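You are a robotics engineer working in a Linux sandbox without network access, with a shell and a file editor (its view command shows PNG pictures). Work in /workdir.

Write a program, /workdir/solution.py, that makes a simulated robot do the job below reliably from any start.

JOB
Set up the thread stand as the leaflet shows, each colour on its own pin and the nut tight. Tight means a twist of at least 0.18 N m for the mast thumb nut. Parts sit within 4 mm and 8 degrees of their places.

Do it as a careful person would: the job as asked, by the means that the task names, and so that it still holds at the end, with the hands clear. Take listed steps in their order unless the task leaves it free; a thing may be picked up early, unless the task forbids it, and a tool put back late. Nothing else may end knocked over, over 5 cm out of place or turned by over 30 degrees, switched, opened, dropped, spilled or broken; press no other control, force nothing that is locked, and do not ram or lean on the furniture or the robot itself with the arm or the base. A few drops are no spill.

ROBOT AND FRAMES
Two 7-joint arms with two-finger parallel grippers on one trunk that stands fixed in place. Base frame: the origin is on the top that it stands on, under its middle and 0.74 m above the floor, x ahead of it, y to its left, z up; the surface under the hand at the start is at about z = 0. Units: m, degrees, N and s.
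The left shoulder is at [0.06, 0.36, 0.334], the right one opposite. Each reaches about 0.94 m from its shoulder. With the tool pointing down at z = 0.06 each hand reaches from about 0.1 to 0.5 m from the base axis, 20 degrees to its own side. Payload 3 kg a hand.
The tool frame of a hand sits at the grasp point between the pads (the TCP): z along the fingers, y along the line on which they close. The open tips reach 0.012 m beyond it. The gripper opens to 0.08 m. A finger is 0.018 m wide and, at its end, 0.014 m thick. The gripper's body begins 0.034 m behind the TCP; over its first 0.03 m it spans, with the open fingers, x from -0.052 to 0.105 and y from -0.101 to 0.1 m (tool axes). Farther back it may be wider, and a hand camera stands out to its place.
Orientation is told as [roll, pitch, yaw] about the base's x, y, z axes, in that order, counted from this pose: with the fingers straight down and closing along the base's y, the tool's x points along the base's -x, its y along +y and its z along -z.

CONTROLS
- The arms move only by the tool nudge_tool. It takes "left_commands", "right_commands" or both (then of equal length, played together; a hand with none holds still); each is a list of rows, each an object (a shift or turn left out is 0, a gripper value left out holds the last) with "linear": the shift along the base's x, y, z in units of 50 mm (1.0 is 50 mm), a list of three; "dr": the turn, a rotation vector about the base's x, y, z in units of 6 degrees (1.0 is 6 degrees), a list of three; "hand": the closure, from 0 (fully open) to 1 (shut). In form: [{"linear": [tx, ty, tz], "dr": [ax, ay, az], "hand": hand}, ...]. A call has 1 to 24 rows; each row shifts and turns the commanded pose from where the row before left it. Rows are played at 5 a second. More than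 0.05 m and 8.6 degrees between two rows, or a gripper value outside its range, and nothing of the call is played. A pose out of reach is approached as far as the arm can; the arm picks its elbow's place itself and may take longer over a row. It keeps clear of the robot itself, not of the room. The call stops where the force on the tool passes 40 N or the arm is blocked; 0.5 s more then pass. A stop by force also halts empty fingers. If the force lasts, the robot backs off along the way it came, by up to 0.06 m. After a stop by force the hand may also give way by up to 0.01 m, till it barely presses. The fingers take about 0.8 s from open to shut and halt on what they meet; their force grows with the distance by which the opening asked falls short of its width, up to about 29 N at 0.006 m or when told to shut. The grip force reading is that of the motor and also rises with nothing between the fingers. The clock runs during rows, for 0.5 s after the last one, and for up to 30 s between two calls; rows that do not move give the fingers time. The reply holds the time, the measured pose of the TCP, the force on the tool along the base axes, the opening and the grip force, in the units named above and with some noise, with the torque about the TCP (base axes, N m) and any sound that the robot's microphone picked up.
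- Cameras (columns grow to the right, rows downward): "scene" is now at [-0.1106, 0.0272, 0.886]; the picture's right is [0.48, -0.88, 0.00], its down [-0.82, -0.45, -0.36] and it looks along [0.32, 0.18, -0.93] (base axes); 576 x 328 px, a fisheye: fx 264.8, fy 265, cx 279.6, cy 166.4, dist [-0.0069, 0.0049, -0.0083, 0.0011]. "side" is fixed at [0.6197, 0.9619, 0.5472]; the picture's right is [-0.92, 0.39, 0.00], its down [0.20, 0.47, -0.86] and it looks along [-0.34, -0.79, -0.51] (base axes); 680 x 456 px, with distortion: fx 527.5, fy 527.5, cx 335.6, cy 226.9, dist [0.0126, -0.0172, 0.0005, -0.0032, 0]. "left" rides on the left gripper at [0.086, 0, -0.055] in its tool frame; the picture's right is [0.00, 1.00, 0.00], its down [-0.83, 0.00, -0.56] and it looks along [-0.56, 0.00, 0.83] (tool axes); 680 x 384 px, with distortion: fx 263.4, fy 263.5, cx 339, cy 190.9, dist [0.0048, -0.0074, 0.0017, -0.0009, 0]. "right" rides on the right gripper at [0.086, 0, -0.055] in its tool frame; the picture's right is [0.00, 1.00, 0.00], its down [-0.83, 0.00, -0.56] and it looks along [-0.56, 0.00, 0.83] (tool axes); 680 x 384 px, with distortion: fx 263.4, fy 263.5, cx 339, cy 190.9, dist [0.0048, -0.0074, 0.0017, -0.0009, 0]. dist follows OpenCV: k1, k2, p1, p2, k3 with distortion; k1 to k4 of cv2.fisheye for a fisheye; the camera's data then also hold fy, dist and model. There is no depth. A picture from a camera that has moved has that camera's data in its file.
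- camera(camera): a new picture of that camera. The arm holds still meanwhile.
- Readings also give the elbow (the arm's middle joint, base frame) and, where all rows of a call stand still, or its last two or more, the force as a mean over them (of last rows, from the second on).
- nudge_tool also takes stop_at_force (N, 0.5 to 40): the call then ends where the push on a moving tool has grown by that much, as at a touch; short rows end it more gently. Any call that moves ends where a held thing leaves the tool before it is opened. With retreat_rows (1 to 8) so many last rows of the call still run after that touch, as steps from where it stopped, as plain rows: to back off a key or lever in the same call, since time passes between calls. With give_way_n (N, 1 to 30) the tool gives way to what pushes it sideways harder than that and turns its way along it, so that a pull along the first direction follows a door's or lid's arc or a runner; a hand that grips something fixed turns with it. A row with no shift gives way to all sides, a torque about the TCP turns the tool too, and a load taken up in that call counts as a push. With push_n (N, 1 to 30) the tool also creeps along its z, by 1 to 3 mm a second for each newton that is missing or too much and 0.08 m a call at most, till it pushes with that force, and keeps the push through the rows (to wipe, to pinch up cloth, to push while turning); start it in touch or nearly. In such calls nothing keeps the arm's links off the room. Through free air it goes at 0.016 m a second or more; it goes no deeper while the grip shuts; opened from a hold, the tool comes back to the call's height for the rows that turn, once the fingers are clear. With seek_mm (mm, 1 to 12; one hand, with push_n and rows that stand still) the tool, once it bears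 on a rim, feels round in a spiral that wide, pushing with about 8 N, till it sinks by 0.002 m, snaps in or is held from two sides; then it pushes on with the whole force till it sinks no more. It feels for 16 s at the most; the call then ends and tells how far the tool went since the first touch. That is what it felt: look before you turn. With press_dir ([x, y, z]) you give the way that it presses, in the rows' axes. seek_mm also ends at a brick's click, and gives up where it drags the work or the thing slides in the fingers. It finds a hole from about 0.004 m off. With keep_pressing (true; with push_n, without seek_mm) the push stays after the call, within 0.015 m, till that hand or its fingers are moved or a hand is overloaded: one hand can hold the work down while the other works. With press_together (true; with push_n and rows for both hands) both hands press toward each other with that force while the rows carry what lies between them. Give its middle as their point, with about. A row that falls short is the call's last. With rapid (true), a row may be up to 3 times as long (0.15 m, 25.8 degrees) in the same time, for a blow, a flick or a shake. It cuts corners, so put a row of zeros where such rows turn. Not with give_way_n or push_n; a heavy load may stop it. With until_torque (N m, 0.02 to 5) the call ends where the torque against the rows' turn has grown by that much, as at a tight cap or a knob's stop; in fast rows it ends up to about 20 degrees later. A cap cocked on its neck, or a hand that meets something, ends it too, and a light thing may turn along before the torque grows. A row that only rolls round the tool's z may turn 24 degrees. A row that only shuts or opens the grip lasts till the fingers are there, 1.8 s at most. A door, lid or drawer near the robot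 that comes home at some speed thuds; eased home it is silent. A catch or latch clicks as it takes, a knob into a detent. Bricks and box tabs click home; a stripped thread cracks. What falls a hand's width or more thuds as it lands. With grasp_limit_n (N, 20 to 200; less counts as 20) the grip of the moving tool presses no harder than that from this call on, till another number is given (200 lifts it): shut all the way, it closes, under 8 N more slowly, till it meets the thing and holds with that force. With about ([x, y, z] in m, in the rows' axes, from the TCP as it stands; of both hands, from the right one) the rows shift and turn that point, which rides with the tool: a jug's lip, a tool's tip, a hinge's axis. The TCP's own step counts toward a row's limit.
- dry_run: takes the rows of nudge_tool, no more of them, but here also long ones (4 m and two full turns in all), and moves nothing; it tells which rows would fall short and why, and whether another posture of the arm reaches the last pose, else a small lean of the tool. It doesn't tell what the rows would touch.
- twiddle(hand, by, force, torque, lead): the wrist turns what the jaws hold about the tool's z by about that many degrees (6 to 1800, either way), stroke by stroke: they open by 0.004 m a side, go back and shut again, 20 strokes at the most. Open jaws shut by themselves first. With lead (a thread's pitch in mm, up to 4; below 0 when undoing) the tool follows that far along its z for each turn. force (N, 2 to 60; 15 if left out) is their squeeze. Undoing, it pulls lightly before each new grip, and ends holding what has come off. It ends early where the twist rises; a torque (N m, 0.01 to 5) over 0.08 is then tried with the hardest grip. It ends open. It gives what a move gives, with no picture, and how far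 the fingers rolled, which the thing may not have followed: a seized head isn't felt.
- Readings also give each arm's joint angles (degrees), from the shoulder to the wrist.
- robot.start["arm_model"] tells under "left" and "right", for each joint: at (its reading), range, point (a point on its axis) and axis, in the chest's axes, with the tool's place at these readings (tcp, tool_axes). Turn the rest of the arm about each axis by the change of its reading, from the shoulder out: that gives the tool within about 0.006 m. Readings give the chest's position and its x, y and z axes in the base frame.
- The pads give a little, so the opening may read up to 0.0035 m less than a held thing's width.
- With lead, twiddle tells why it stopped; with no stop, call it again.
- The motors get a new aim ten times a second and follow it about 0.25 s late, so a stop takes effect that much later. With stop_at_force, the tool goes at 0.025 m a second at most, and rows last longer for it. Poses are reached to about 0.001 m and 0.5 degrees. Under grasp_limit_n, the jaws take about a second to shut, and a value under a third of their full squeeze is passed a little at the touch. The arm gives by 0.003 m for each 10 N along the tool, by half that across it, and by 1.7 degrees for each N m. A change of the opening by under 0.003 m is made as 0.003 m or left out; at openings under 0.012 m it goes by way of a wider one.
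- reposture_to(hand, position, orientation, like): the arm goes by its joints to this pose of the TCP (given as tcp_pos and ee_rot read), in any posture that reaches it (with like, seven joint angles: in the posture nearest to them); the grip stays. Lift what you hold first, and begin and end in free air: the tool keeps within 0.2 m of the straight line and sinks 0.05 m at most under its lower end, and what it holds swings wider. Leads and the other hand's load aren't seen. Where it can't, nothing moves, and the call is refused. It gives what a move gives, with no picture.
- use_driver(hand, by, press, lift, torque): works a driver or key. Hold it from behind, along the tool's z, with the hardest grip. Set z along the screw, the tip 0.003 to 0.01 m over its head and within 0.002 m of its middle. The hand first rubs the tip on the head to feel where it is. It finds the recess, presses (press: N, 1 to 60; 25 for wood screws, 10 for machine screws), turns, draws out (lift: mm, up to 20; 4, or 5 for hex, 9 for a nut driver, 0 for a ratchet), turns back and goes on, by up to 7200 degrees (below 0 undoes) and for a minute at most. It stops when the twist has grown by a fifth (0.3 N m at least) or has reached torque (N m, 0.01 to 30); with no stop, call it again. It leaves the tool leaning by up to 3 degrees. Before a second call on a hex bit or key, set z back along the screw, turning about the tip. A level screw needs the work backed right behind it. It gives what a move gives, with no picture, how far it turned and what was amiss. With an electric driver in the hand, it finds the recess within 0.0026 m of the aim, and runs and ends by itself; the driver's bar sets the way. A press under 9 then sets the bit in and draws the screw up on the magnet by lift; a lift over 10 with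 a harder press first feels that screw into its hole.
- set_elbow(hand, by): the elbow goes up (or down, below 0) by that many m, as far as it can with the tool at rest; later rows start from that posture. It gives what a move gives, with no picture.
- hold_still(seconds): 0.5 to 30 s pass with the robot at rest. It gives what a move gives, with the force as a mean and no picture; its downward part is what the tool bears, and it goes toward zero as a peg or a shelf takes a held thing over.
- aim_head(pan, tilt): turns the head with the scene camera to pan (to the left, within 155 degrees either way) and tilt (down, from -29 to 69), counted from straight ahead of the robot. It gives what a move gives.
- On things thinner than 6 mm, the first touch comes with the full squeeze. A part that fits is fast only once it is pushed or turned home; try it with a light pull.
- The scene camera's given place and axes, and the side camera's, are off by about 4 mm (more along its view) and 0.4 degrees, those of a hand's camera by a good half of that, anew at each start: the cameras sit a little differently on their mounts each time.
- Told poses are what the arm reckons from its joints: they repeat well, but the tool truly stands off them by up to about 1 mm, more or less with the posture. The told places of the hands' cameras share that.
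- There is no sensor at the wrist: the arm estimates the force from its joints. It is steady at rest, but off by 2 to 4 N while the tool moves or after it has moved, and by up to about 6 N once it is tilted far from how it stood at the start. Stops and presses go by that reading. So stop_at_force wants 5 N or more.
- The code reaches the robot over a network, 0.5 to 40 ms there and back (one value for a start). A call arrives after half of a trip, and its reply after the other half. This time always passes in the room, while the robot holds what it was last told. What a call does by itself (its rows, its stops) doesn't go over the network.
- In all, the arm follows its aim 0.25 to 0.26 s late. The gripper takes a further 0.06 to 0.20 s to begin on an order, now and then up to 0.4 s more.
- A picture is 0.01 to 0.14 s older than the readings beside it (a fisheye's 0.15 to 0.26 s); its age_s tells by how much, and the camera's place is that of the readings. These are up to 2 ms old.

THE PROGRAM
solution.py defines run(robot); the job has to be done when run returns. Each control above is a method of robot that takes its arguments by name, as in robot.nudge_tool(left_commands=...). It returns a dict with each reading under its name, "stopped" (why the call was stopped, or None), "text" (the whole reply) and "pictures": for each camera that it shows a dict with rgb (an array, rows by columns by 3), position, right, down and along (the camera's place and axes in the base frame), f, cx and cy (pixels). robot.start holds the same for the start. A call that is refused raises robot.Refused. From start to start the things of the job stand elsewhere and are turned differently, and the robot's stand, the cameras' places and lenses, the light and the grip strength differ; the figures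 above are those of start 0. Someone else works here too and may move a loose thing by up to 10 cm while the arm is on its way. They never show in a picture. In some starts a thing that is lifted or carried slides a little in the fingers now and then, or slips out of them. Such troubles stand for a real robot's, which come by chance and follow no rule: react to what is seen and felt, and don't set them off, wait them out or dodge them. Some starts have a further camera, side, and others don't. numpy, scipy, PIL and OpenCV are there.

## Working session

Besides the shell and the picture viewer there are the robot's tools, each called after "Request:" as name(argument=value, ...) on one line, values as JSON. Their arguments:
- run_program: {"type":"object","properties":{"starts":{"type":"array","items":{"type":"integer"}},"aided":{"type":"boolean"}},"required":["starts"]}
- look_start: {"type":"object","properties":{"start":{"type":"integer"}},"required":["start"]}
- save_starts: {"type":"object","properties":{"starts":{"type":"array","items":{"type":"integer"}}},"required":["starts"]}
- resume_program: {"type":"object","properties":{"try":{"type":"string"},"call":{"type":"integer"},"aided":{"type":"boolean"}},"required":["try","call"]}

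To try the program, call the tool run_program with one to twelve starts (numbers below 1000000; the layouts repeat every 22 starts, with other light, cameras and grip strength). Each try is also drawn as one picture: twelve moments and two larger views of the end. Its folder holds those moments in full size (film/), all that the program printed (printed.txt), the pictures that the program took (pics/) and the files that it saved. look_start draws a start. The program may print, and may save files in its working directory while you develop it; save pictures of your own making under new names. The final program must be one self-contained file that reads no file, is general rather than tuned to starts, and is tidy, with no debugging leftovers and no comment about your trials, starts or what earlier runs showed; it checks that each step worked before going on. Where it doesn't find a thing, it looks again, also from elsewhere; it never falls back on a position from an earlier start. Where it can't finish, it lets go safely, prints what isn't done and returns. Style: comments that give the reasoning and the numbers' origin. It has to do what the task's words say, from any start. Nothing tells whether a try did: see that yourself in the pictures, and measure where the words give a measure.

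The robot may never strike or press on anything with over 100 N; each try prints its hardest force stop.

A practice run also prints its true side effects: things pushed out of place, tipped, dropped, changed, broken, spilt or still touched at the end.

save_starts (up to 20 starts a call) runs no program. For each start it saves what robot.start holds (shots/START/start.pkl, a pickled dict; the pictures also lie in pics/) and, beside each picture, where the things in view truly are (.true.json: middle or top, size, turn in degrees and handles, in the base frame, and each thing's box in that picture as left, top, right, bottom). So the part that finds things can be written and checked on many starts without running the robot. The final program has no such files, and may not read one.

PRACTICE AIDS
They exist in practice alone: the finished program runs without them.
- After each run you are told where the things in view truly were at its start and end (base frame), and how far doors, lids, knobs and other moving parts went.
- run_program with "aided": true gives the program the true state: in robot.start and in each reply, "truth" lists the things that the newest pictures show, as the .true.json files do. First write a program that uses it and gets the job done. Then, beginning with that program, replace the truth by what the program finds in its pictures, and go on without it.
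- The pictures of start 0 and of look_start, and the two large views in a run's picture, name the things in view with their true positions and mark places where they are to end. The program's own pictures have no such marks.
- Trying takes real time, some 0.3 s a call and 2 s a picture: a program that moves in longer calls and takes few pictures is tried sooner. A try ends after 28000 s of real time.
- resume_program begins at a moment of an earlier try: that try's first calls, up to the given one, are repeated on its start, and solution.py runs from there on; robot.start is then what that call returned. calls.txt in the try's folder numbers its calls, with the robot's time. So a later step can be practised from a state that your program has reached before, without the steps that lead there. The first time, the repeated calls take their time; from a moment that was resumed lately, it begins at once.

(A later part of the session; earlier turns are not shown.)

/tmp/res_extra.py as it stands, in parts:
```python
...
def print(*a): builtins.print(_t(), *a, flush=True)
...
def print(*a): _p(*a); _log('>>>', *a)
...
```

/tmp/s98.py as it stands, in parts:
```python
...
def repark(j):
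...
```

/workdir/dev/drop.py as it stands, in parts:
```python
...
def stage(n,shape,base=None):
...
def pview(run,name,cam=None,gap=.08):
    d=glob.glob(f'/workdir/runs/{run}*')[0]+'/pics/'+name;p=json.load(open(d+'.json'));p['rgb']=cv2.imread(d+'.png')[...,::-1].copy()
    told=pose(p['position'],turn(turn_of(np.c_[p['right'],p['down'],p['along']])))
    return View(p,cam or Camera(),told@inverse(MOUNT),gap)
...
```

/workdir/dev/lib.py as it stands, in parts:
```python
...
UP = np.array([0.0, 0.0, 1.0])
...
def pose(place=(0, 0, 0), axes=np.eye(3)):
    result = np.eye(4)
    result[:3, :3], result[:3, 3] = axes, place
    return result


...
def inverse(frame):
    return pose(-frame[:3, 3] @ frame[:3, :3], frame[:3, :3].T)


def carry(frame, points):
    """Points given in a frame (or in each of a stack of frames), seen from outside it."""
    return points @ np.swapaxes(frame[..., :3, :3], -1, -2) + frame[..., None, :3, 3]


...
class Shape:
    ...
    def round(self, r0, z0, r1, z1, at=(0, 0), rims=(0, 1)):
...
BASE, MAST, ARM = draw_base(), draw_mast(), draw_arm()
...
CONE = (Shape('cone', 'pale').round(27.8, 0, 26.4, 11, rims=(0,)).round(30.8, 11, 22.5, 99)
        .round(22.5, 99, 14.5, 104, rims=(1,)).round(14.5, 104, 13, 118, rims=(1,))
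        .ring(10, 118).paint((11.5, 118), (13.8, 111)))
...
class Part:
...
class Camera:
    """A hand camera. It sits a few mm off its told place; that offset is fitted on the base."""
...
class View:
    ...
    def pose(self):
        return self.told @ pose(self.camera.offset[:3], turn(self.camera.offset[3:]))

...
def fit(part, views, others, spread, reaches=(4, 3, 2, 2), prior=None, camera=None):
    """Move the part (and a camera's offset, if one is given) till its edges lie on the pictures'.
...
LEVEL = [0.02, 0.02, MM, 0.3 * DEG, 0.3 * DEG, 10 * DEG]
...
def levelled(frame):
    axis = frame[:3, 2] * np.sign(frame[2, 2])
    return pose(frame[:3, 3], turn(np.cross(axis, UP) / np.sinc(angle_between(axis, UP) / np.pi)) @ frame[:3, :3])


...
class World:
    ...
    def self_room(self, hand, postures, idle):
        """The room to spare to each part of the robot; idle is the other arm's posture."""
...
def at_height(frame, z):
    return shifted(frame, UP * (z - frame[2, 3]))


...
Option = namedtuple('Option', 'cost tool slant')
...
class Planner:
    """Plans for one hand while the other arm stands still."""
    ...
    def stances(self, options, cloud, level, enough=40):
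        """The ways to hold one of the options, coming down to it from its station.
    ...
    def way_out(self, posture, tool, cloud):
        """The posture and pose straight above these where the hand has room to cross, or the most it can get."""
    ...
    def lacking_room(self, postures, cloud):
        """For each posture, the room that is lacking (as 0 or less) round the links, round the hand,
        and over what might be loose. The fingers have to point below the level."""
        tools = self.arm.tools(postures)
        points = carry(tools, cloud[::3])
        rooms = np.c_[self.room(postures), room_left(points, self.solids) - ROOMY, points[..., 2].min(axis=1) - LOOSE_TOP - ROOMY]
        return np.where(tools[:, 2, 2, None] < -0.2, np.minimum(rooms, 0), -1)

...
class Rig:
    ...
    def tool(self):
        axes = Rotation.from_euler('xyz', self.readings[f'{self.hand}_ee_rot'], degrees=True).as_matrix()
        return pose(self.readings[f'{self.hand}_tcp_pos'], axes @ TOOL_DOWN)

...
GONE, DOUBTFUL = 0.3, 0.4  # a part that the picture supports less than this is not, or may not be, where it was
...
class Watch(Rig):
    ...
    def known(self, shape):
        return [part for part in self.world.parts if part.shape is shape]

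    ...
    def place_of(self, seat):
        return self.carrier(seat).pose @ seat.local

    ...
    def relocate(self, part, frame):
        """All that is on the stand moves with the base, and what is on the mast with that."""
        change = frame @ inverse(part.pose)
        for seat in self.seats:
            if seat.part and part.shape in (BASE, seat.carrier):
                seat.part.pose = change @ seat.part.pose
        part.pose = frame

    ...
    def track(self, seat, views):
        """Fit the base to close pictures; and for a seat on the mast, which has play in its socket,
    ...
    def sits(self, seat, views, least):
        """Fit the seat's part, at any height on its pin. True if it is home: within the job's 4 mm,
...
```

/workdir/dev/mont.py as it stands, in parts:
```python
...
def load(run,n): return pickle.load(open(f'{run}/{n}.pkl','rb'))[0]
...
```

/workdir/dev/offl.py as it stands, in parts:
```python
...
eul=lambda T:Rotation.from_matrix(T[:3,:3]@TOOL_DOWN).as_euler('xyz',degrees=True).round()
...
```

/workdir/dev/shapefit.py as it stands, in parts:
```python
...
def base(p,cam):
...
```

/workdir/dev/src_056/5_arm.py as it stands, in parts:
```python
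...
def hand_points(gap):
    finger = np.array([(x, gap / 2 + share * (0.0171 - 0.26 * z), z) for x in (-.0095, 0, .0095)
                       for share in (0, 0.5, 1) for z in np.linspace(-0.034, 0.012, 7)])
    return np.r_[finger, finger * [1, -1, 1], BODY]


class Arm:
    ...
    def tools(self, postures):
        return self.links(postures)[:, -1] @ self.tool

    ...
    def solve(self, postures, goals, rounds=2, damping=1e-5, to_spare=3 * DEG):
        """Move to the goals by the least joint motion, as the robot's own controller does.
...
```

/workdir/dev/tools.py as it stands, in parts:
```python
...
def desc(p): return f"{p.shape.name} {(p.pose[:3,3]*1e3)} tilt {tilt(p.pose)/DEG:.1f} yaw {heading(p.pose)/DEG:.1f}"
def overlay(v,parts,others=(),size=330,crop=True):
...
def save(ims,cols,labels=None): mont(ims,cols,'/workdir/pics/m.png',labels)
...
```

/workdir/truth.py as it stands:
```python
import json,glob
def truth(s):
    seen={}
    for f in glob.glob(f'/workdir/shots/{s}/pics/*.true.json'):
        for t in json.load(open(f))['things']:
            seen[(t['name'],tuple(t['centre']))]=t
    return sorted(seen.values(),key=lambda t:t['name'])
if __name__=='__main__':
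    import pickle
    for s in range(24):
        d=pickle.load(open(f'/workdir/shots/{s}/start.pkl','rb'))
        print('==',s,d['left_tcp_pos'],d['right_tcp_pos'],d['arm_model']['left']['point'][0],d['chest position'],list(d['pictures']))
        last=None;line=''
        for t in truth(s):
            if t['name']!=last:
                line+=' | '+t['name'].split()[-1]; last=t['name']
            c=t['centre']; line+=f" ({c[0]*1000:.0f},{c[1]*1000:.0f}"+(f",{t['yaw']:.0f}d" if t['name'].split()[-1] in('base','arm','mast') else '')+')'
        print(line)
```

```bash
cd /workdir/runs/056_start256; python3 - <<'EOF'
import glob,json,numpy as np
fs=sorted(glob.glob('pics/*.json'),key=lambda p:int(p.split('/')[-1].split('_')[0]))
print(json.load(open(fs[10])).keys())
for f in fs[88:135]:
    j=json.load(open(f));print(f[5:-5],np.round(np.array(j['position'])*1e3),np.round(j['along'],2))
EOF
```

```text
dict_keys(['position', 'right', 'down', 'along', 'f', 'cx', 'cy', 'fy', 'dist', 'model', 'age_s'])
466_left [ 402. -196.  250.] [-0.56 -0.1  -0.82]
473_left [ 402. -197.  220.] [-0.56 -0.08 -0.82]
479_left [254.  18. 215.] [-0.56 -0.   -0.83]
481_left [254.  17. 198.] [-0.56 -0.   -0.83]
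491_left [304.  -3. 295.] [ 0.26 -0.49 -0.83]
495_left [276. -20. 249.] [ 0.26 -0.49 -0.83]
501_left [276. -18. 220.] [ 0.26 -0.49 -0.83]
513_right [268.  63. 214.] [-0.18  0.53 -0.83]
515_right [269.  64. 205.] [-0.18  0.53 -0.83]
525_right [ 447. -302.  295.] [-0.27  0.49 -0.83]
529_right [ 473. -287.  249.] [-0.26  0.49 -0.83]
532_right [ 475. -289.  250.] [-0.26  0.49 -0.83]
539_right [ 474. -289.  222.] [-0.26  0.49 -0.83]
547_left [244. 212. 231.] [ 0.41  0.   -0.91]
551_left [244. 212. 114.] [ 0.41 -0.   -0.91]
561_left [354. -73. 339.] [ 0.29 -0.29 -0.91]
563_left [ 296. -128.  339.] [ 0.29 -0.29 -0.91]
567_left [ 322. -102.  325.] [ 0.29 -0.28 -0.92]
573_left [ 323. -102.  328.] [ 0.28 -0.28 -0.92]
576_left [ 281. -231.  373.] [ 0.43  0.36 -0.83]
580_left [314. -46. 372.] [ 0.28 -0.49 -0.83]
590_right [ 376. -154.  330.] [ 0.  0. -1.]
593_right [ 347. -319.  249.] [ 0.1   0.55 -0.83]
597_right [292.  -9. 249.] [ 0.28 -0.49 -0.83]
609_left [181.  24. 218.] [ 0.65 -0.62 -0.44]
620_right [265. -55. 329.] [ 0. -0. -1.]
623_right [ 108. -114.  248.] [ 0.53  0.2  -0.83]
626_right [181.  90. 248.] [ 0.28 -0.49 -0.83]
635_left [244. 264. 231.] [ 0.41  0.   -0.91]
638_left [244. 262. 115.] [ 0.41  0.   -0.91]
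647_left [360. -69. 338.] [ 0.25 -0.32 -0.91]
649_left [ 298. -121.  337.] [ 0.25 -0.32 -0.91]
653_left [ 323. -100.  323.] [ 0.28 -0.29 -0.92]
660_left [ 321. -101.  327.] [ 0.29 -0.28 -0.92]
670_right [ 475. -398.  214.] [ 0.19 -0.53 -0.83]
673_right [ 475. -398.  104.] [ 0.19 -0.53 -0.83]
684_right [337. -66. 326.] [ 0.42 -0.37 -0.83]
686_right [ 284. -126.  326.] [ 0.42 -0.37 -0.83]
690_right [317. -93. 318.] [ 0.39 -0.41 -0.82]
698_right [316. -93. 315.] [ 0.4  -0.41 -0.82]
702_right [ 316. -262.  382.] [ 0.29  0.49 -0.82]
705_right [317. -48. 382.] [ 0.28 -0.49 -0.83]
712_right [241. 289. 208.] [-0.01 -0.62 -0.78]
721_left [236. 192. 330.] [ 0. -0. -1.]
725_left [207.  27. 250.] [ 0.1   0.55 -0.83]
729_left [267.  72. 350.] [ 0.  0. -1.]
732_left [238. 138. 340.] [ 0.56  0.   -0.83]
```

```bash
cd /workdir/dev; export OMP_NUM_THREADS=1 PYTHONPATH=$PYTHONPATH:.; cat > /tmp/a256.py <<'EOF'
from drop import *
R='056_start256';cam=Camera()
fs=[f.split('/')[-1][:-5] for f in sorted(glob.glob(f'/workdir/runs/{R}/pics/*_left.json'),key=lambda p:int(p.split('/')[-1].split('_')[0]))]
j,p,seat=stage(256,ARM);base=j.known(BASE)[0]
vs=[pview(R,f,cam) for f in fs[1:14]]
b=Part(BASE,base.pose);fit(b,vs,[],LEVEL,(8,6,4,3,2,2),prior=at_height(levelled(b.pose),0),camera=cam);fit(b,vs,[],LEVEL,(8,6,4,3,2,2),prior=at_height(levelled(b.pose),0),camera=cam)
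j.relocate(base,b.pose);print(desc(base),cam.offset[:3]*1e3)
seat.part=p;p.pose=j.place_of(seat);j.astray=False
v=[pview(R,f'{n}_left',cam,.031) for n in (573,576,580)];ims=[]
for k in (1,3):
    j.track(seat,v[:k]);print('mast',desc(j.known(MAST)[0]),'place',j.place_of(seat)[:3,3]*1e3)
    print(j.sits(seat,v[:k],GONE),desc(p),p.score)
ims=[overlay(x,[p],crop=False) for x in v]+[overlay(pview(R,n),[],crop=False) for n in ('609_left','660_left','702_right')]
save(ims,2)
EOF
python3 /tmp/a256.py; tail -98 ../runs/056_start261/calls.txt | head -24; python3 - <<'EOF'
import glob,json,numpy as np
fs=sorted(glob.glob('/workdir/runs/056_start261/pics/*.json'),key=lambda p:int(p.split('/')[-1].split('_')[0]))
for f in fs[-4:]:
    j=json.load(open(f));print(f[-15:-5],np.round(np.array(j['position'])*1e3),np.round(j['along'],2),np.round(j['right'],2))
EOF
```

```text
base [ 375.8 -154.4   -0.7] tilt 0.4 yaw -1.0 [ 0.6 -0.9  1.6]
mast mast [ 376.  -154.9   14.1] tilt 0.7 yaw 43.6 place [ 375.  -153.1  190.1]
True guide arm [ 375.  -153.1  190.1] tilt 0.7 yaw 133.6 0.9179830486107668
mast mast [ 374.4 -155.7   12.3] tilt 0.6 yaw 38.8 place [ 375.6 -154.2  188.3]
False guide arm [ 375.5 -154.2  188.7] tilt 0.4 yaw 128.6 0.266211787917759
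462 892.4 s reposture_to
463 894.7 s reposture_to
464 894.7 s dry_run
465 894.7 s camera
466 897.0 s nudge_tool
467 897.0 s camera
468 902.2 s nudge_tool
469 903.8 s nudge_tool
470 907.5 s nudge_tool
471 909.4 s nudge_tool
472 910.4 s nudge_tool
473 911.3 s nudge_tool
474 912.1 s nudge_tool
475 912.9 s nudge_tool
476 913.8 s nudge_tool
477 914.6 s nudge_tool
478 915.4 s nudge_tool
479 916.2 s nudge_tool
480 917.1 s nudge_tool
481 917.9 s nudge_tool
482 918.7 s nudge_tool
483 919.6 s nudge_tool
484 920.4 s nudge_tool
485 921.2 s nudge_tool
s/495_left [ 463. -145.  209.] [-0.43  0.75 -0.49] [-0.87 -0.49  0.01]
s/502_left [ 464. -146.  181.] [-0.43  0.75 -0.5 ] [-0.87 -0.49  0.01]
/514_right [150.  92. 185.] [-0.14  0.8  -0.59] [-0.99 -0.17  0.  ]
/516_right [151.  92. 165.] [-0.14  0.8  -0.59] [-0.99 -0.17  0.  ]
```

View /workdir/pics/m.png

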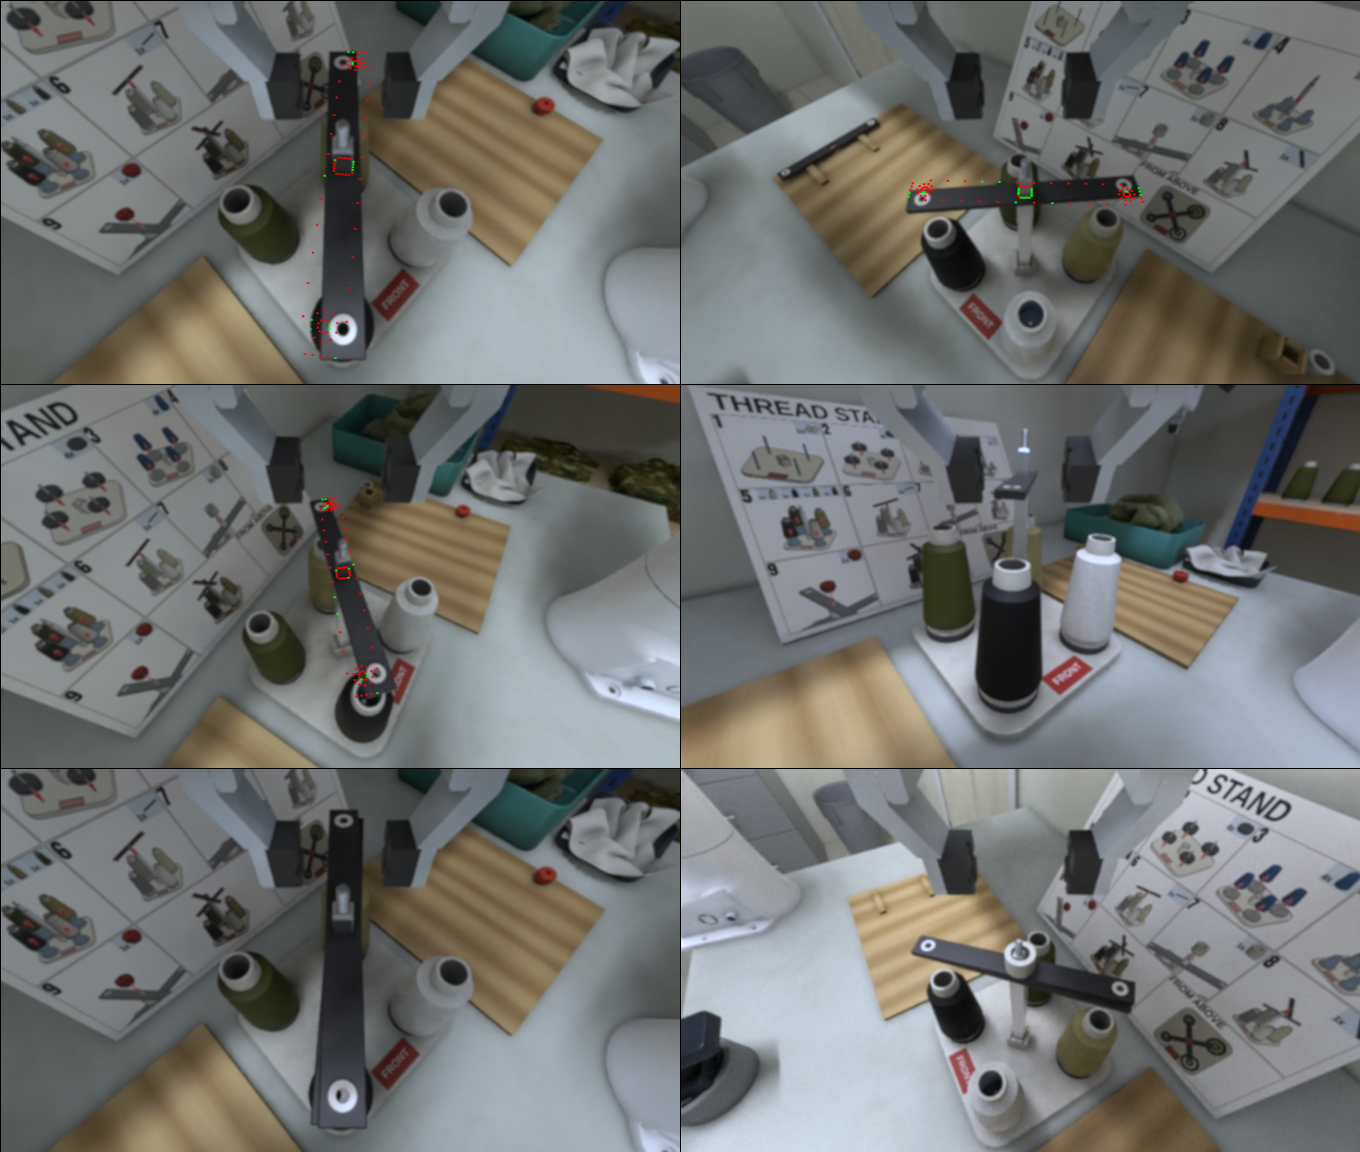

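View /workdir/runs/056_start261/film.png

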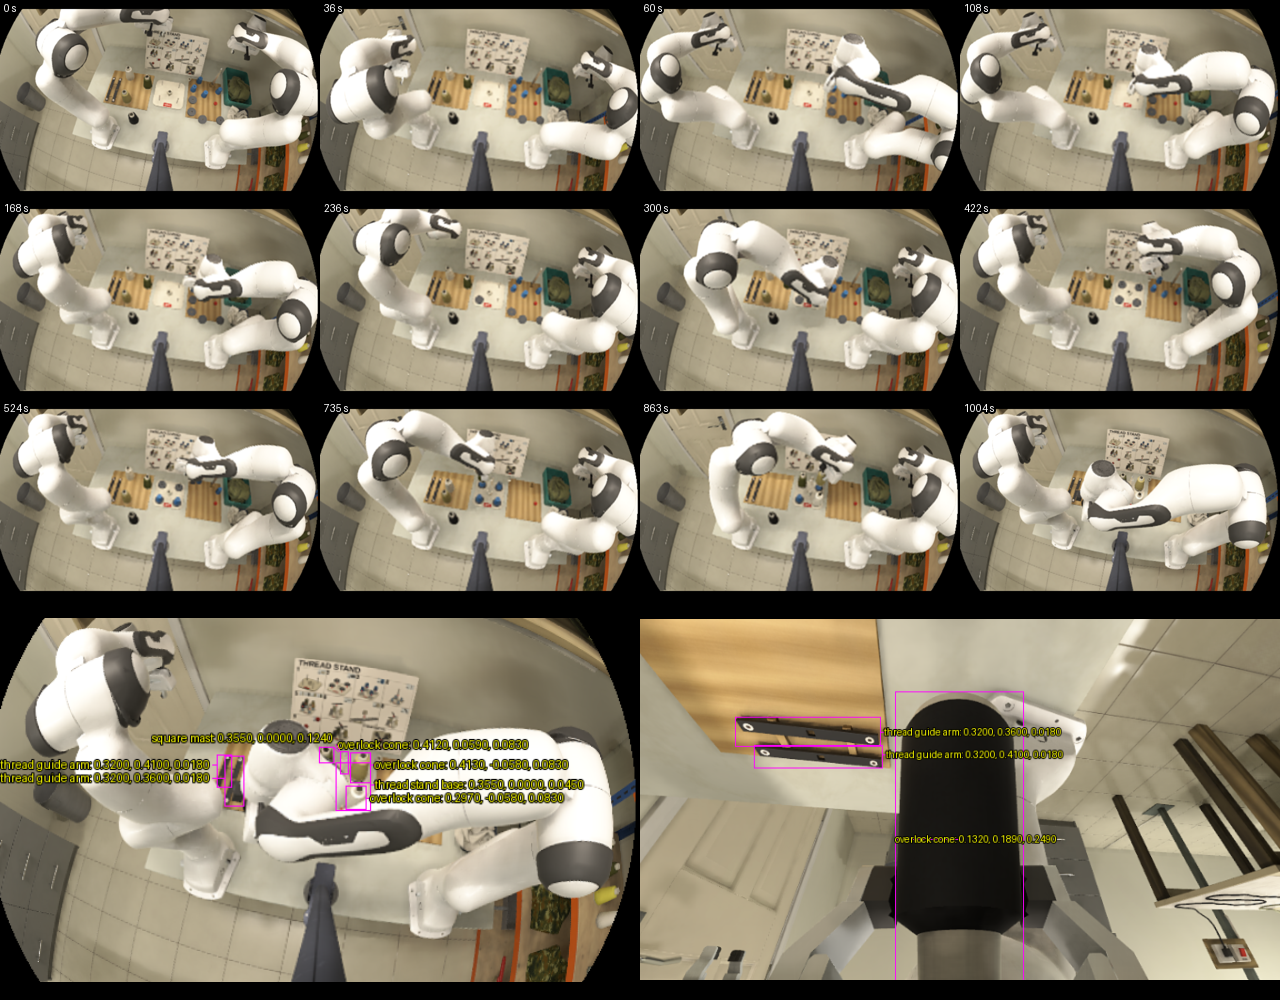

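```bash
cd /workdir/dev; export OMP_NUM_THREADS=1 PYTHONPATH=$PYTHONPATH:.; cat > /tmp/a261.py <<'EOF'
from drop import *
j,p,seat=stage(261,CONE);repark(j);w=j.world
p.pose=pose([.134,.191,.001]);tool=pview('056_start261','516_right').tool
print(tool[:3,3]*1e3,eul(tool))
cones=[s for s in j.seats if s.shape is CONE];cones[-1].part,cones[0].part=cones[0].part,None;cones[-1].part.pose=j.place_of(cones[-1]);seat=cones[0]
take=pose([.134,.191,.093],tool[:3,:3]);hold=inverse(p.pose)@take
P_=Planner(w,'right',j.parked['left'],p);cloud=np.r_[hand_points(.048),carry(inverse(hold),CONE.bulk)]
st=P_.stances([Option(0,take,UP)],hand_points(.06),.12)
for c,_,q in st[:4]:
    print('cost',round(c,1),np.degrees(q).round())
    top=P_.arm.tools(q[None])[0];here,high=P_.way_out(q,top,cloud);print('  way out',top[2,3]*1e3,'->',high[2,3]*1e3)
    for z in np.arange(top[2,3],.42,.03):
        q=P_.arm.solve(q[None],at_height(top,z),rounds=6,to_spare=0)[0][0]
        print('    ',round(z*1e3),np.degrees(q).round(),(w.self_room('right',q[None],P_.idle)[:,0]*1e3).round(),(P_.lacking_room(q[None],cloud)[0]*1e3).round())
EOF
python3 /tmp/a261.py; grep -v nudge ../runs/056_start261/calls.txt | tail -2; sed -n 60,133p src/5_arm.py; grep -n -B8 -A6 "refus" ../runs/056_start259/calls.txt | head -60
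```

```text
park left [460. 640. 280.] [ 35.  -6.  -0. 134.  -0.  52.  35.]
park right [ 440. -560.  280.] [-28. -17.  -0. 145.  -0.  52. -28.]
[133.8 190.7 142.5] [  0. -20. 100.]
cost 0.1 [ 70.  12.  13. 138.  17.  11. -33.]
  way out 162.6124785866272 -> 252.61247858662728
     163 [ 70.  12.  13. 138.  17.  11. -33.] [248.  51. 207.  28.] [  0.   0. -75.]
     193 [ 70.   8.  13. 138.  16.  15. -32.] [248.  33. 189.  32.] [  0.   0. -45.]
     223 [ 70.   4.  12. 138.  15.  20. -31.] [249.  20. 169.  33.] [  0.   0. -15.]
     253 [ 70.   1.  12. 137.  15.  24. -30.] [252.  13. 150.  34.] [0. 0. 0.]
     283 [ 70.  -2.  12. 135.  14.  29. -29.] [257.  15. 132.  36.] [0. 0. 0.]
     313 [ 70.  -5.  12. 134.  13.  33. -28.] [263.  24. 118.  40.] [0. 0. 0.]
     343 [ 70.  -7.  11. 131.  13.  37. -27.] [268.  32. 106.  44.] [0. 0. 0.]
     373 [ 70.  -9.  11. 129.  12.  42. -27.] [275.  40.  97.  48.] [0. 0. 0.]
     403 [ 69. -11.  11. 126.  12.  46. -26.] [280.  54.  85.  48.] [0. 0. 0.]
cost 0.1 [ 47.  15.  34. 139.  -4.  10. -18.]
  way out 162.61247910742617 -> 252.61247910742622
     163 [ 47.  15.  34. 139.  -4.  10. -18.] [205.  51. 207.  33.] [  0.   0. -75.]
     193 [ 42.  10.  39. 139.   1.  14. -21.] [208.  33. 189.  35.] [  0.   0. -45.]
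     223 [ 39.   6.  43. 138.   8.  19. -25.] [217.  20. 169.  36.] [  0.   0. -15.]
     253 [ 37.   1.  45. 137.  13.  24. -29.] [224.  13. 150.  35.] [0. 0. 0.]
     283 [ 36.  -3.  46. 135.  17.  29. -31.] [233.  15. 132.  35.] [0. 0. 0.]
     313 [ 36.  -7.  45. 133.  20.  34. -33.] [244.  24. 118.  35.] [0. 0. 0.]
     343 [ 36. -10.  44. 131.  21.  39. -33.] [257.  32. 106.  34.] [0. 0. 0.]
     373 [ 36. -12.  43. 128.  22.  44. -34.] [271.  40.  97.  34.] [0. 0. 0.]
     403 [ 36. -14.  42. 125.  22.  48. -33.] [287.  54.  85.  36.] [0. 0. 0.]
cost 0.2 [ 35.  17.  43. 138. -19.  11.  -6.]
  way out 162.61247960298908 -> 252.61247960298917
     163 [ 35.  17.  43. 138. -19.  11.  -6.] [179.  51. 207.  41.] [  0.   0. -75.]
     193 [ 27.  14.  53. 138. -12.  15. -11.] [181.  33. 189.  41.] [  0.   0. -45.]
     223 [ 19.   9.  62. 138.  -3.  19. -18.] [191.  20. 169.  42.] [  0.   0. -15.]
     253 [ 10.   2.  72. 137.  10.  24. -27.] [205.  13. 150.  37.] [0. 0. 0.]
     283 [  6.  -9.  76. 134.  28.  31. -39.] [220.  15. 132.  24.] [0. 0. 0.]
     313 [ 10. -14.  70. 132.  33.  38. -42.] [234.  24. 118.  17.] [0. 0. 0.]
     343 [ 13. -18.  66. 130.  35.  43. -42.] [249.  32. 106.  15.] [0. 0. 0.]
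     373 [ 14. -20.  63. 127.  35.  48. -42.] [264.  40.  97.  13.] [0. 0. 0.]
     403 [ 15. -22.  60. 124.  35.  53. -42.] [280.  54.  85.  14.] [0. 0. 0.]
cost 0.2 [ 94.  13.  -9. 137.  32.  13. -45.]
  way out 162.6124786610952 -> 252.61247866109525
     163 [ 94.  13.  -9. 137.  32.  13. -45.] [265.  43. 207.  27.] [  0.   0. -75.]
     193 [ 96.   8. -12. 138.  26.  16. -39.] [262.  33. 189.  27.] [  0.   0. -45.]
     223 [ 97.   4. -15. 137.  20.  20. -34.] [258.  20. 169.  32.] [  0.   0. -15.]
     253 [ 98.   1. -16. 137.  15.  24. -30.] [256.  13. 150.  34.] [0. 0. 0.]
     283 [ 98.  -2. -16. 135.  12.  28. -27.] [256.  15. 132.  38.] [0. 0. 0.]
     313 [ 98.  -5. -16. 134.   9.  33. -25.] [258.  24. 118.  45.] [0. 0. 0.]
     343 [ 97.  -8. -16. 132.   7.  37. -23.] [262.  32. 106.  50.] [0. 0. 0.]
     373 [ 97.  -9. -16. 129.   6.  41. -22.] [268.  40.  97.  52.] [0. 0. 0.]
     403 [ 97. -11. -15. 126.   5.  46. -21.] [274.  54.  85.  52.] [0. 0. 0.]
465 894.7 s camera
467 897.0 s camera
        tool = pose(model['tcp'], turn(turn_of(np.array(model['tool_axes']).T)))
        self.tool = links[-1] @ chest @ tool
        self.shoulder = np.r_[self.points[0, :2], self.points[1, 2]]
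        self.carriers = np.r_[LINK_BALLS[:, 0], np.full(len(HAND_BALLS), 6)].astype(int)
        self.centres = np.r_[LINK_BALLS[:, 1:4] + self.shoulder, carry(self.tool, HAND_BALLS[:, :3])]

    def set_axes(self, points, axes):
        self.points, self.axes = points, axes
        self.screws = np.zeros((7, 4, 4))
        self.screws[:, :3, :3] = np.cross(np.eye(3), axes[:, None])
        self.screws[:, :3, 3] = np.cross(points, axes)

    def links(self, postures):
        angles = postures[..., None, None]
        links = np.eye(4) + np.sin(angles) * self.screws + (1 - np.cos(angles)) * (self.screws @ self.screws)
        for joint in range(1, 7):
            links[:, joint] = links[:, joint - 1] @ links[:, joint]
        return links

    def tools(self, postures):
        return self.links(postures)[:, -1] @ self.tool

    def balls(self, postures):
        return carry(self.links(postures)[:, self.carriers], self.centres[:, None])[:, :, 0]

    def solve(self, postures, goals, rounds=2, damping=1e-5, to_spare=3 * DEG):
        """Move to the goals by the least joint motion, as the robot's own controller does.

        Returns the postures and whether each got there with an angle to spare at every joint.
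        """
        for left in range(rounds, -1, -1):
            links = self.links(postures)
            tools = links[:, -1] @ self.tool
            sine = np.cross(tools[:, :3, :3], goals[..., :3, :3], axis=-2).sum(axis=2) / 2
            cosine = ((tools[:, :3, :3] * goals[..., :3, :3]).sum(axis=(1, 2)) - 1) / 2
            size = np.linalg.norm(sine, axis=1) + 1e-12
            error = np.c_[goals[..., :3, 3] - tools[:, :3, 3], sine * (np.arctan2(size, cosine) / size)[:, None]]
            if left == 0:
                spare = np.minimum(postures - self.limits[0], self.limits[1] - postures).min(axis=1)
                return postures, (np.linalg.norm(error, axis=1) < 2 * MM) & (spare >= to_spare)
            axes = np.einsum('njab,jb->nja', links[..., :3, :3], self.axes)
            levers = tools[:, None, :3, 3] - carry(links, self.points[:, None])[:, :, 0]
            effect = np.concatenate([np.cross(axes, levers), axes], axis=2)
            step = (effect @ np.linalg.solve(effect.swapaxes(1, 2) @ effect + damping * np.eye(6), error[..., None]))[..., 0]
            step /= np.maximum(1, abs(step).max(axis=1, keepdims=True) / 0.5)
            postures = np.clip(postures + step, *self.limits)

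    def postures_for(self, goals):
        """Postures that reach the goals, and the goal of each. The elbow is up or swung aside;
        for fingers that point back at the arm's own foot, the wrist may have to turn over."""
        wrists = goals[:, :3, 3] - 0.2 * goals[:, :3, 2] - self.shoulder
        bearing, far = np.arctan2(wrists[:, 1], wrists[:, 0]), np.hypot(wrists[:, 0], wrists[:, 1])
        seeds = []
        for swing, twist, bend in np.radians([(0, 0, 60), (-35, 0, 60), (35, 0, 60), (-70, 0, 60), (70, 0, 60),
                                              (-25, -145, -20), (25, 145, -20)]):
            seed = np.tile([0, 0, 0, 0, twist, bend, 0], (len(goals), 1))
            seed[:, 0], seed[:, 1], seed[:, 2], seed[:, 3] = bearing - swing, 2 * far - 0.7, swing, 3.3 - 2.4 * far
            seed = np.clip(seed, *self.limits)
            swung = self.tools(seed)[:, :3, :3].swapaxes(1, 2) @ goals[:, :3, :3]
            roll = np.arctan2(swung[:, 1, 0] - swung[:, 0, 1], swung[:, 0, 0] + swung[:, 1, 1])
            middle = self.limits[:, 6].mean()
            seed[:, 6] = (roll - middle + np.pi) % (2 * np.pi) - np.pi + middle
            seeds.append(np.clip(seed, *self.limits))
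        which = np.tile(np.arange(len(goals)), len(seeds))
        postures, reached = self.solve(np.concatenate(seeds), goals[which], rounds=16, damping=1e-3)
        return postures[reached], which[reached]

    def strain(self, postures):
        """A cost: an elbow swung aside, a joint near its end, a stretched arm."""
        spare = np.minimum(postures - self.limits[0], self.limits[1] - postures)
        return (0.5 * postures[:, 2] ** 2 + 0.3 * postures[:, 4] ** 2 + ramp(spare, 20 * DEG, 0).sum(axis=1)
                + 2 * ramp(postures[:, 3], 75 * DEG, 35 * DEG))
```

```bash
cd /workdir/dev; wc -l src/*; cat src/8_rig.py
```

```text
   136 src/1_geom.py
   181 src/2_shapes.py
   257 src/3_vision.py
   156 src/4_search.py
   133 src/5_arm.py
   255 src/6_room.py
   176 src/7_grips.py
   191 src/8_rig.py
   265 src/9a_watch.py
   454 src/9b_job.py
  2204 total
# --------------------------------------------------------------------- moves

TOUCH = 7  # N; the force reading is off by up to 4 N in motion
GENTLE = 3 * MM  # a row's length on the way down: the blow at a touch grows with the speed
BERTHS = [(0.46, 0.64), (0.44, 0.56), (0.38, 0.5), (0.44, 0.45)]  # for the idle hand: as far out as there is room
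LENS, GAZE = np.array([0.086, 0, -0.055]), unit(np.array([-0.56, 0, 0.83]))  # of a hand camera


class Mishap(Exception):
    """A step didn't go as planned; it may be tried again."""


class Refusal(Mishap):
    """The controller won't go this way; nothing has moved."""


def viewpoint(target, away, yaw=0, pitch=0):
    """The tool pose whose camera looks at the target; at a pitch of 34 degrees it looks straight down."""
    axes = about_z(yaw * DEG) @ about_y(pitch * DEG) @ TOOL_DOWN
    return pose(np.array(target) - axes @ (LENS + away * GAZE), axes)


def rows_along(poses):
    shifts = np.diff(poses[:, :3, 3], axis=0) / 0.05
    turns = turn_of(poses[1:, :3, :3] @ poses[:-1, :3, :3].swapaxes(1, 2)) / (6 * DEG)
    return [{'linear': shift, 'dr': swing} for shift, swing in zip(shifts.tolist(), turns.tolist())]


class Rig:
    """The robot. One hand works at a time, while the other is parked."""

    def __init__(self, robot):
        self.robot, self.readings = robot, robot.start
        self.world = World(robot.start)
        self.cameras = {hand: Camera() for hand in HANDS}
        self.hand, self.parked = None, {}
        self.load, self.width = None, None  # the part in the hand, and its width between the fingers
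        self.grasp, self.hold = None, None  # the tool's pose in its frame: when it was taken, and now

    @property
    def tool(self):
        axes = Rotation.from_euler('xyz', self.readings[f'{self.hand}_ee_rot'], degrees=True).as_matrix()
        return pose(self.readings[f'{self.hand}_tcp_pos'], axes @ TOOL_DOWN)

    @property
    def gap(self):
        return self.readings[f'{self.hand}_finger_gap']

    @property
    def cloud(self):
        """The points of the hand and its load, in the tool's frame."""
        points = hand_points(self.gap)
        return np.r_[points, carry(inverse(self.hold), self.load.shape.bulk)] if self.load else points

    def posture(self, hand):
        return np.radians(self.readings[f'{hand}_joint angles']) * self.world.arms[hand].signs

    def planner(self):
        return Planner(self.world, self.hand, self.posture(other_hand(self.hand)), self.load)

    def shun(self, postures):
        self.world.shun(self.hand, postures, self.posture(other_hand(self.hand)))

    def call(self, control, **arguments):
        """Use a control of the robot; returns why it was stopped, or None."""
        try:
            self.readings = getattr(self.robot, control)(**arguments)
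        except self.robot.Refused as refusal:
            if 'like' in arguments:
                self.shun(strides(self.posture(self.hand), np.radians(arguments['like']) * self.world.arms[self.hand].signs, 0.2))
            raise Refusal(f'{control} was refused: {refusal}') from refusal
        if self.load:
            self.load.pose = self.tool @ inverse(self.hold)
        return self.readings['stopped']

    def nudge(self, rows, **options):
        return self.act('nudge_tool', **{f'{self.hand}_commands': rows}, **options)

    def act(self, control, **arguments):
        """The same, and see that the load is still there."""
        stopped = self.call(control, **arguments)
        if self.load and stopped:
            self.call('hold_still', seconds=1.2)  # jaws that have lost their load need this long to shut
        # They may have shut on a pin or on the mast's tenon instead; or on a cone's neck, which still holds it.
        if self.load and self.gap < min(0.65 * self.width, 0.02):
            part = self.load
            self.release()
            self.world.forget(part)
            raise Mishap(f'the {part.shape.name} has slipped out of the fingers')
        return stopped

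    def move(self, poses, **options):
        """Go through the poses and let the arm settle. The rows are counted from the measured
        pose, which takes out what friction has left of the last move."""
        for first in range(0, len(poses), 20):
            path = np.r_[[self.tool], leg(self.tool, poses[first], 0.045), poses[first + 1:first + 20]]
            stopped = self.nudge(rows_along(path)[:22] + [{}] * 2, **options)
            if stopped:
                return stopped
            if distance(self.tool, path[-1]) > 8 * MM:
                self.shun(self.posture(self.hand)[None])
                raise Mishap(f'the {self.hand} arm fell short')
        return None

    def go_straight(self, goal):
        stopped = distance(self.tool, goal) > 3 * MM and self.move(leg(self.tool, goal))
        if stopped:
            raise Mishap(f'the {self.hand} arm was stopped: {stopped}')

    def feel_to(self, goal, step=STEP, force=TOUCH):
        """Go straight and slowly, up to a touch. True if it got there."""
        if goal[2, 3] < self.tool[2, 3] - 5 * MM:
            step = min(step, GENTLE)
        return not self.move(leg(self.tool, goal, step), stop_at_force=force)

    def set_gap(self, gap):
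        if abs(gap - self.gap) > 2 * MM:
            self.nudge([{'hand': float(np.clip(1 - gap / 0.08, 0, 1))}, {}, {}])

    def release(self):
        self.load = None
        self.set_gap(opening(self.width))

    def go_by_joints(self, posture):
        arm = self.world.arms[self.hand]
        tool = arm.tools(posture[None])[0]
        angles = Rotation.from_matrix(tool[:3, :3] @ TOOL_DOWN).as_euler('xyz', degrees=True)
        return self.act('reposture_to', hand=self.hand, position=tool[:3, 3].tolist(),
                        orientation=angles.tolist(), like=np.degrees(posture * arm.signs).tolist())

    def cross(self, postures):
        """Go through the postures; if the arm is stopped, it draws back to the last one."""
        for posture in postures:
            before, stopped = self.posture(self.hand), self.go_by_joints(posture)
            if stopped:
                self.go_by_joints(before)
                raise Mishap(f'the {self.hand} arm was stopped: {stopped}')

    def within_reach(self, goal):
        rows = rows_along(np.r_[[self.tool], leg(self.tool, goal)])
        return 'fall short' not in self.robot.dry_run(**{f'{self.hand}_commands': rows})['text']

    def approach(self, options, level=0.0, extra_cost=None):
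        """Go to the station of the best of these options, and return its pose."""
        for attempt in range(4):  # where the controller has kept the arm from a way, another is planned
            margins = self.world.margins.copy()
            try:
                return self.try_approach(options, level, extra_cost, straight=attempt == 0)
            except Mishap as mishap:
                if (margins == self.world.margins).all() and not isinstance(mishap, Refusal):
                    raise
        raise Mishap(f'the {self.hand} arm is kept from going there')

    def try_approach(self, options, level, extra_cost, straight):
        planner, cloud = self.planner(), self.cloud
        extra_cost = extra_cost or (lambda posture: 0.1 * abs(posture - self.posture(self.hand)).sum())
        stances = sorted(planner.stances(options, cloud, level), key=lambda way: way[0] + extra_cost(way[2]))
        for _, index, posture in stances[:6]:
            goal, top = options[index].tool, station(options[index], cloud, level)
            here, high = planner.way_out(self.posture(self.hand), self.tool, cloud)
            route = planner.route(here, planner.way_out(posture, top, cloud)[0], cloud, straight)
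            if route is not None:
                self.go_straight(high)
                self.cross(route)
                self.go_straight(top)
                if distance(top, goal) < MM or self.within_reach(goal):
                    return goal
        raise Mishap(f'the {self.hand} arm finds no way there')

    def go_to_any(self, tools):
        """Go to the first of these poses in free air that can be reached."""
        solids = np.r_[self.world.obstacles(self.load), LOOSE[None]]
        free = np.flatnonzero(room_left(carry(np.array(tools), self.cloud), solids) > ROOMY)
        self.approach([Option(0.4 * rank, tools[index], UP) for rank, index in enumerate(free)])

    def park(self):
        side = 1 if self.hand == 'left' else -1
        self.go_to_any([pose([x, side * y, z], TOOL_DOWN) for x, y in BERTHS for z in (0.28, 0.32)])
        self.parked[self.hand] = self.posture(self.hand)

    def use(self, hand):
        if hand != self.hand:
            self.hand = other_hand(hand)
            self.park()
            self.hand = hand

    def look(self):
        picture = self.robot.camera(camera=self.hand)['pictures'][self.hand]
        return View(picture, self.cameras[self.hand], self.tool, self.gap)
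```

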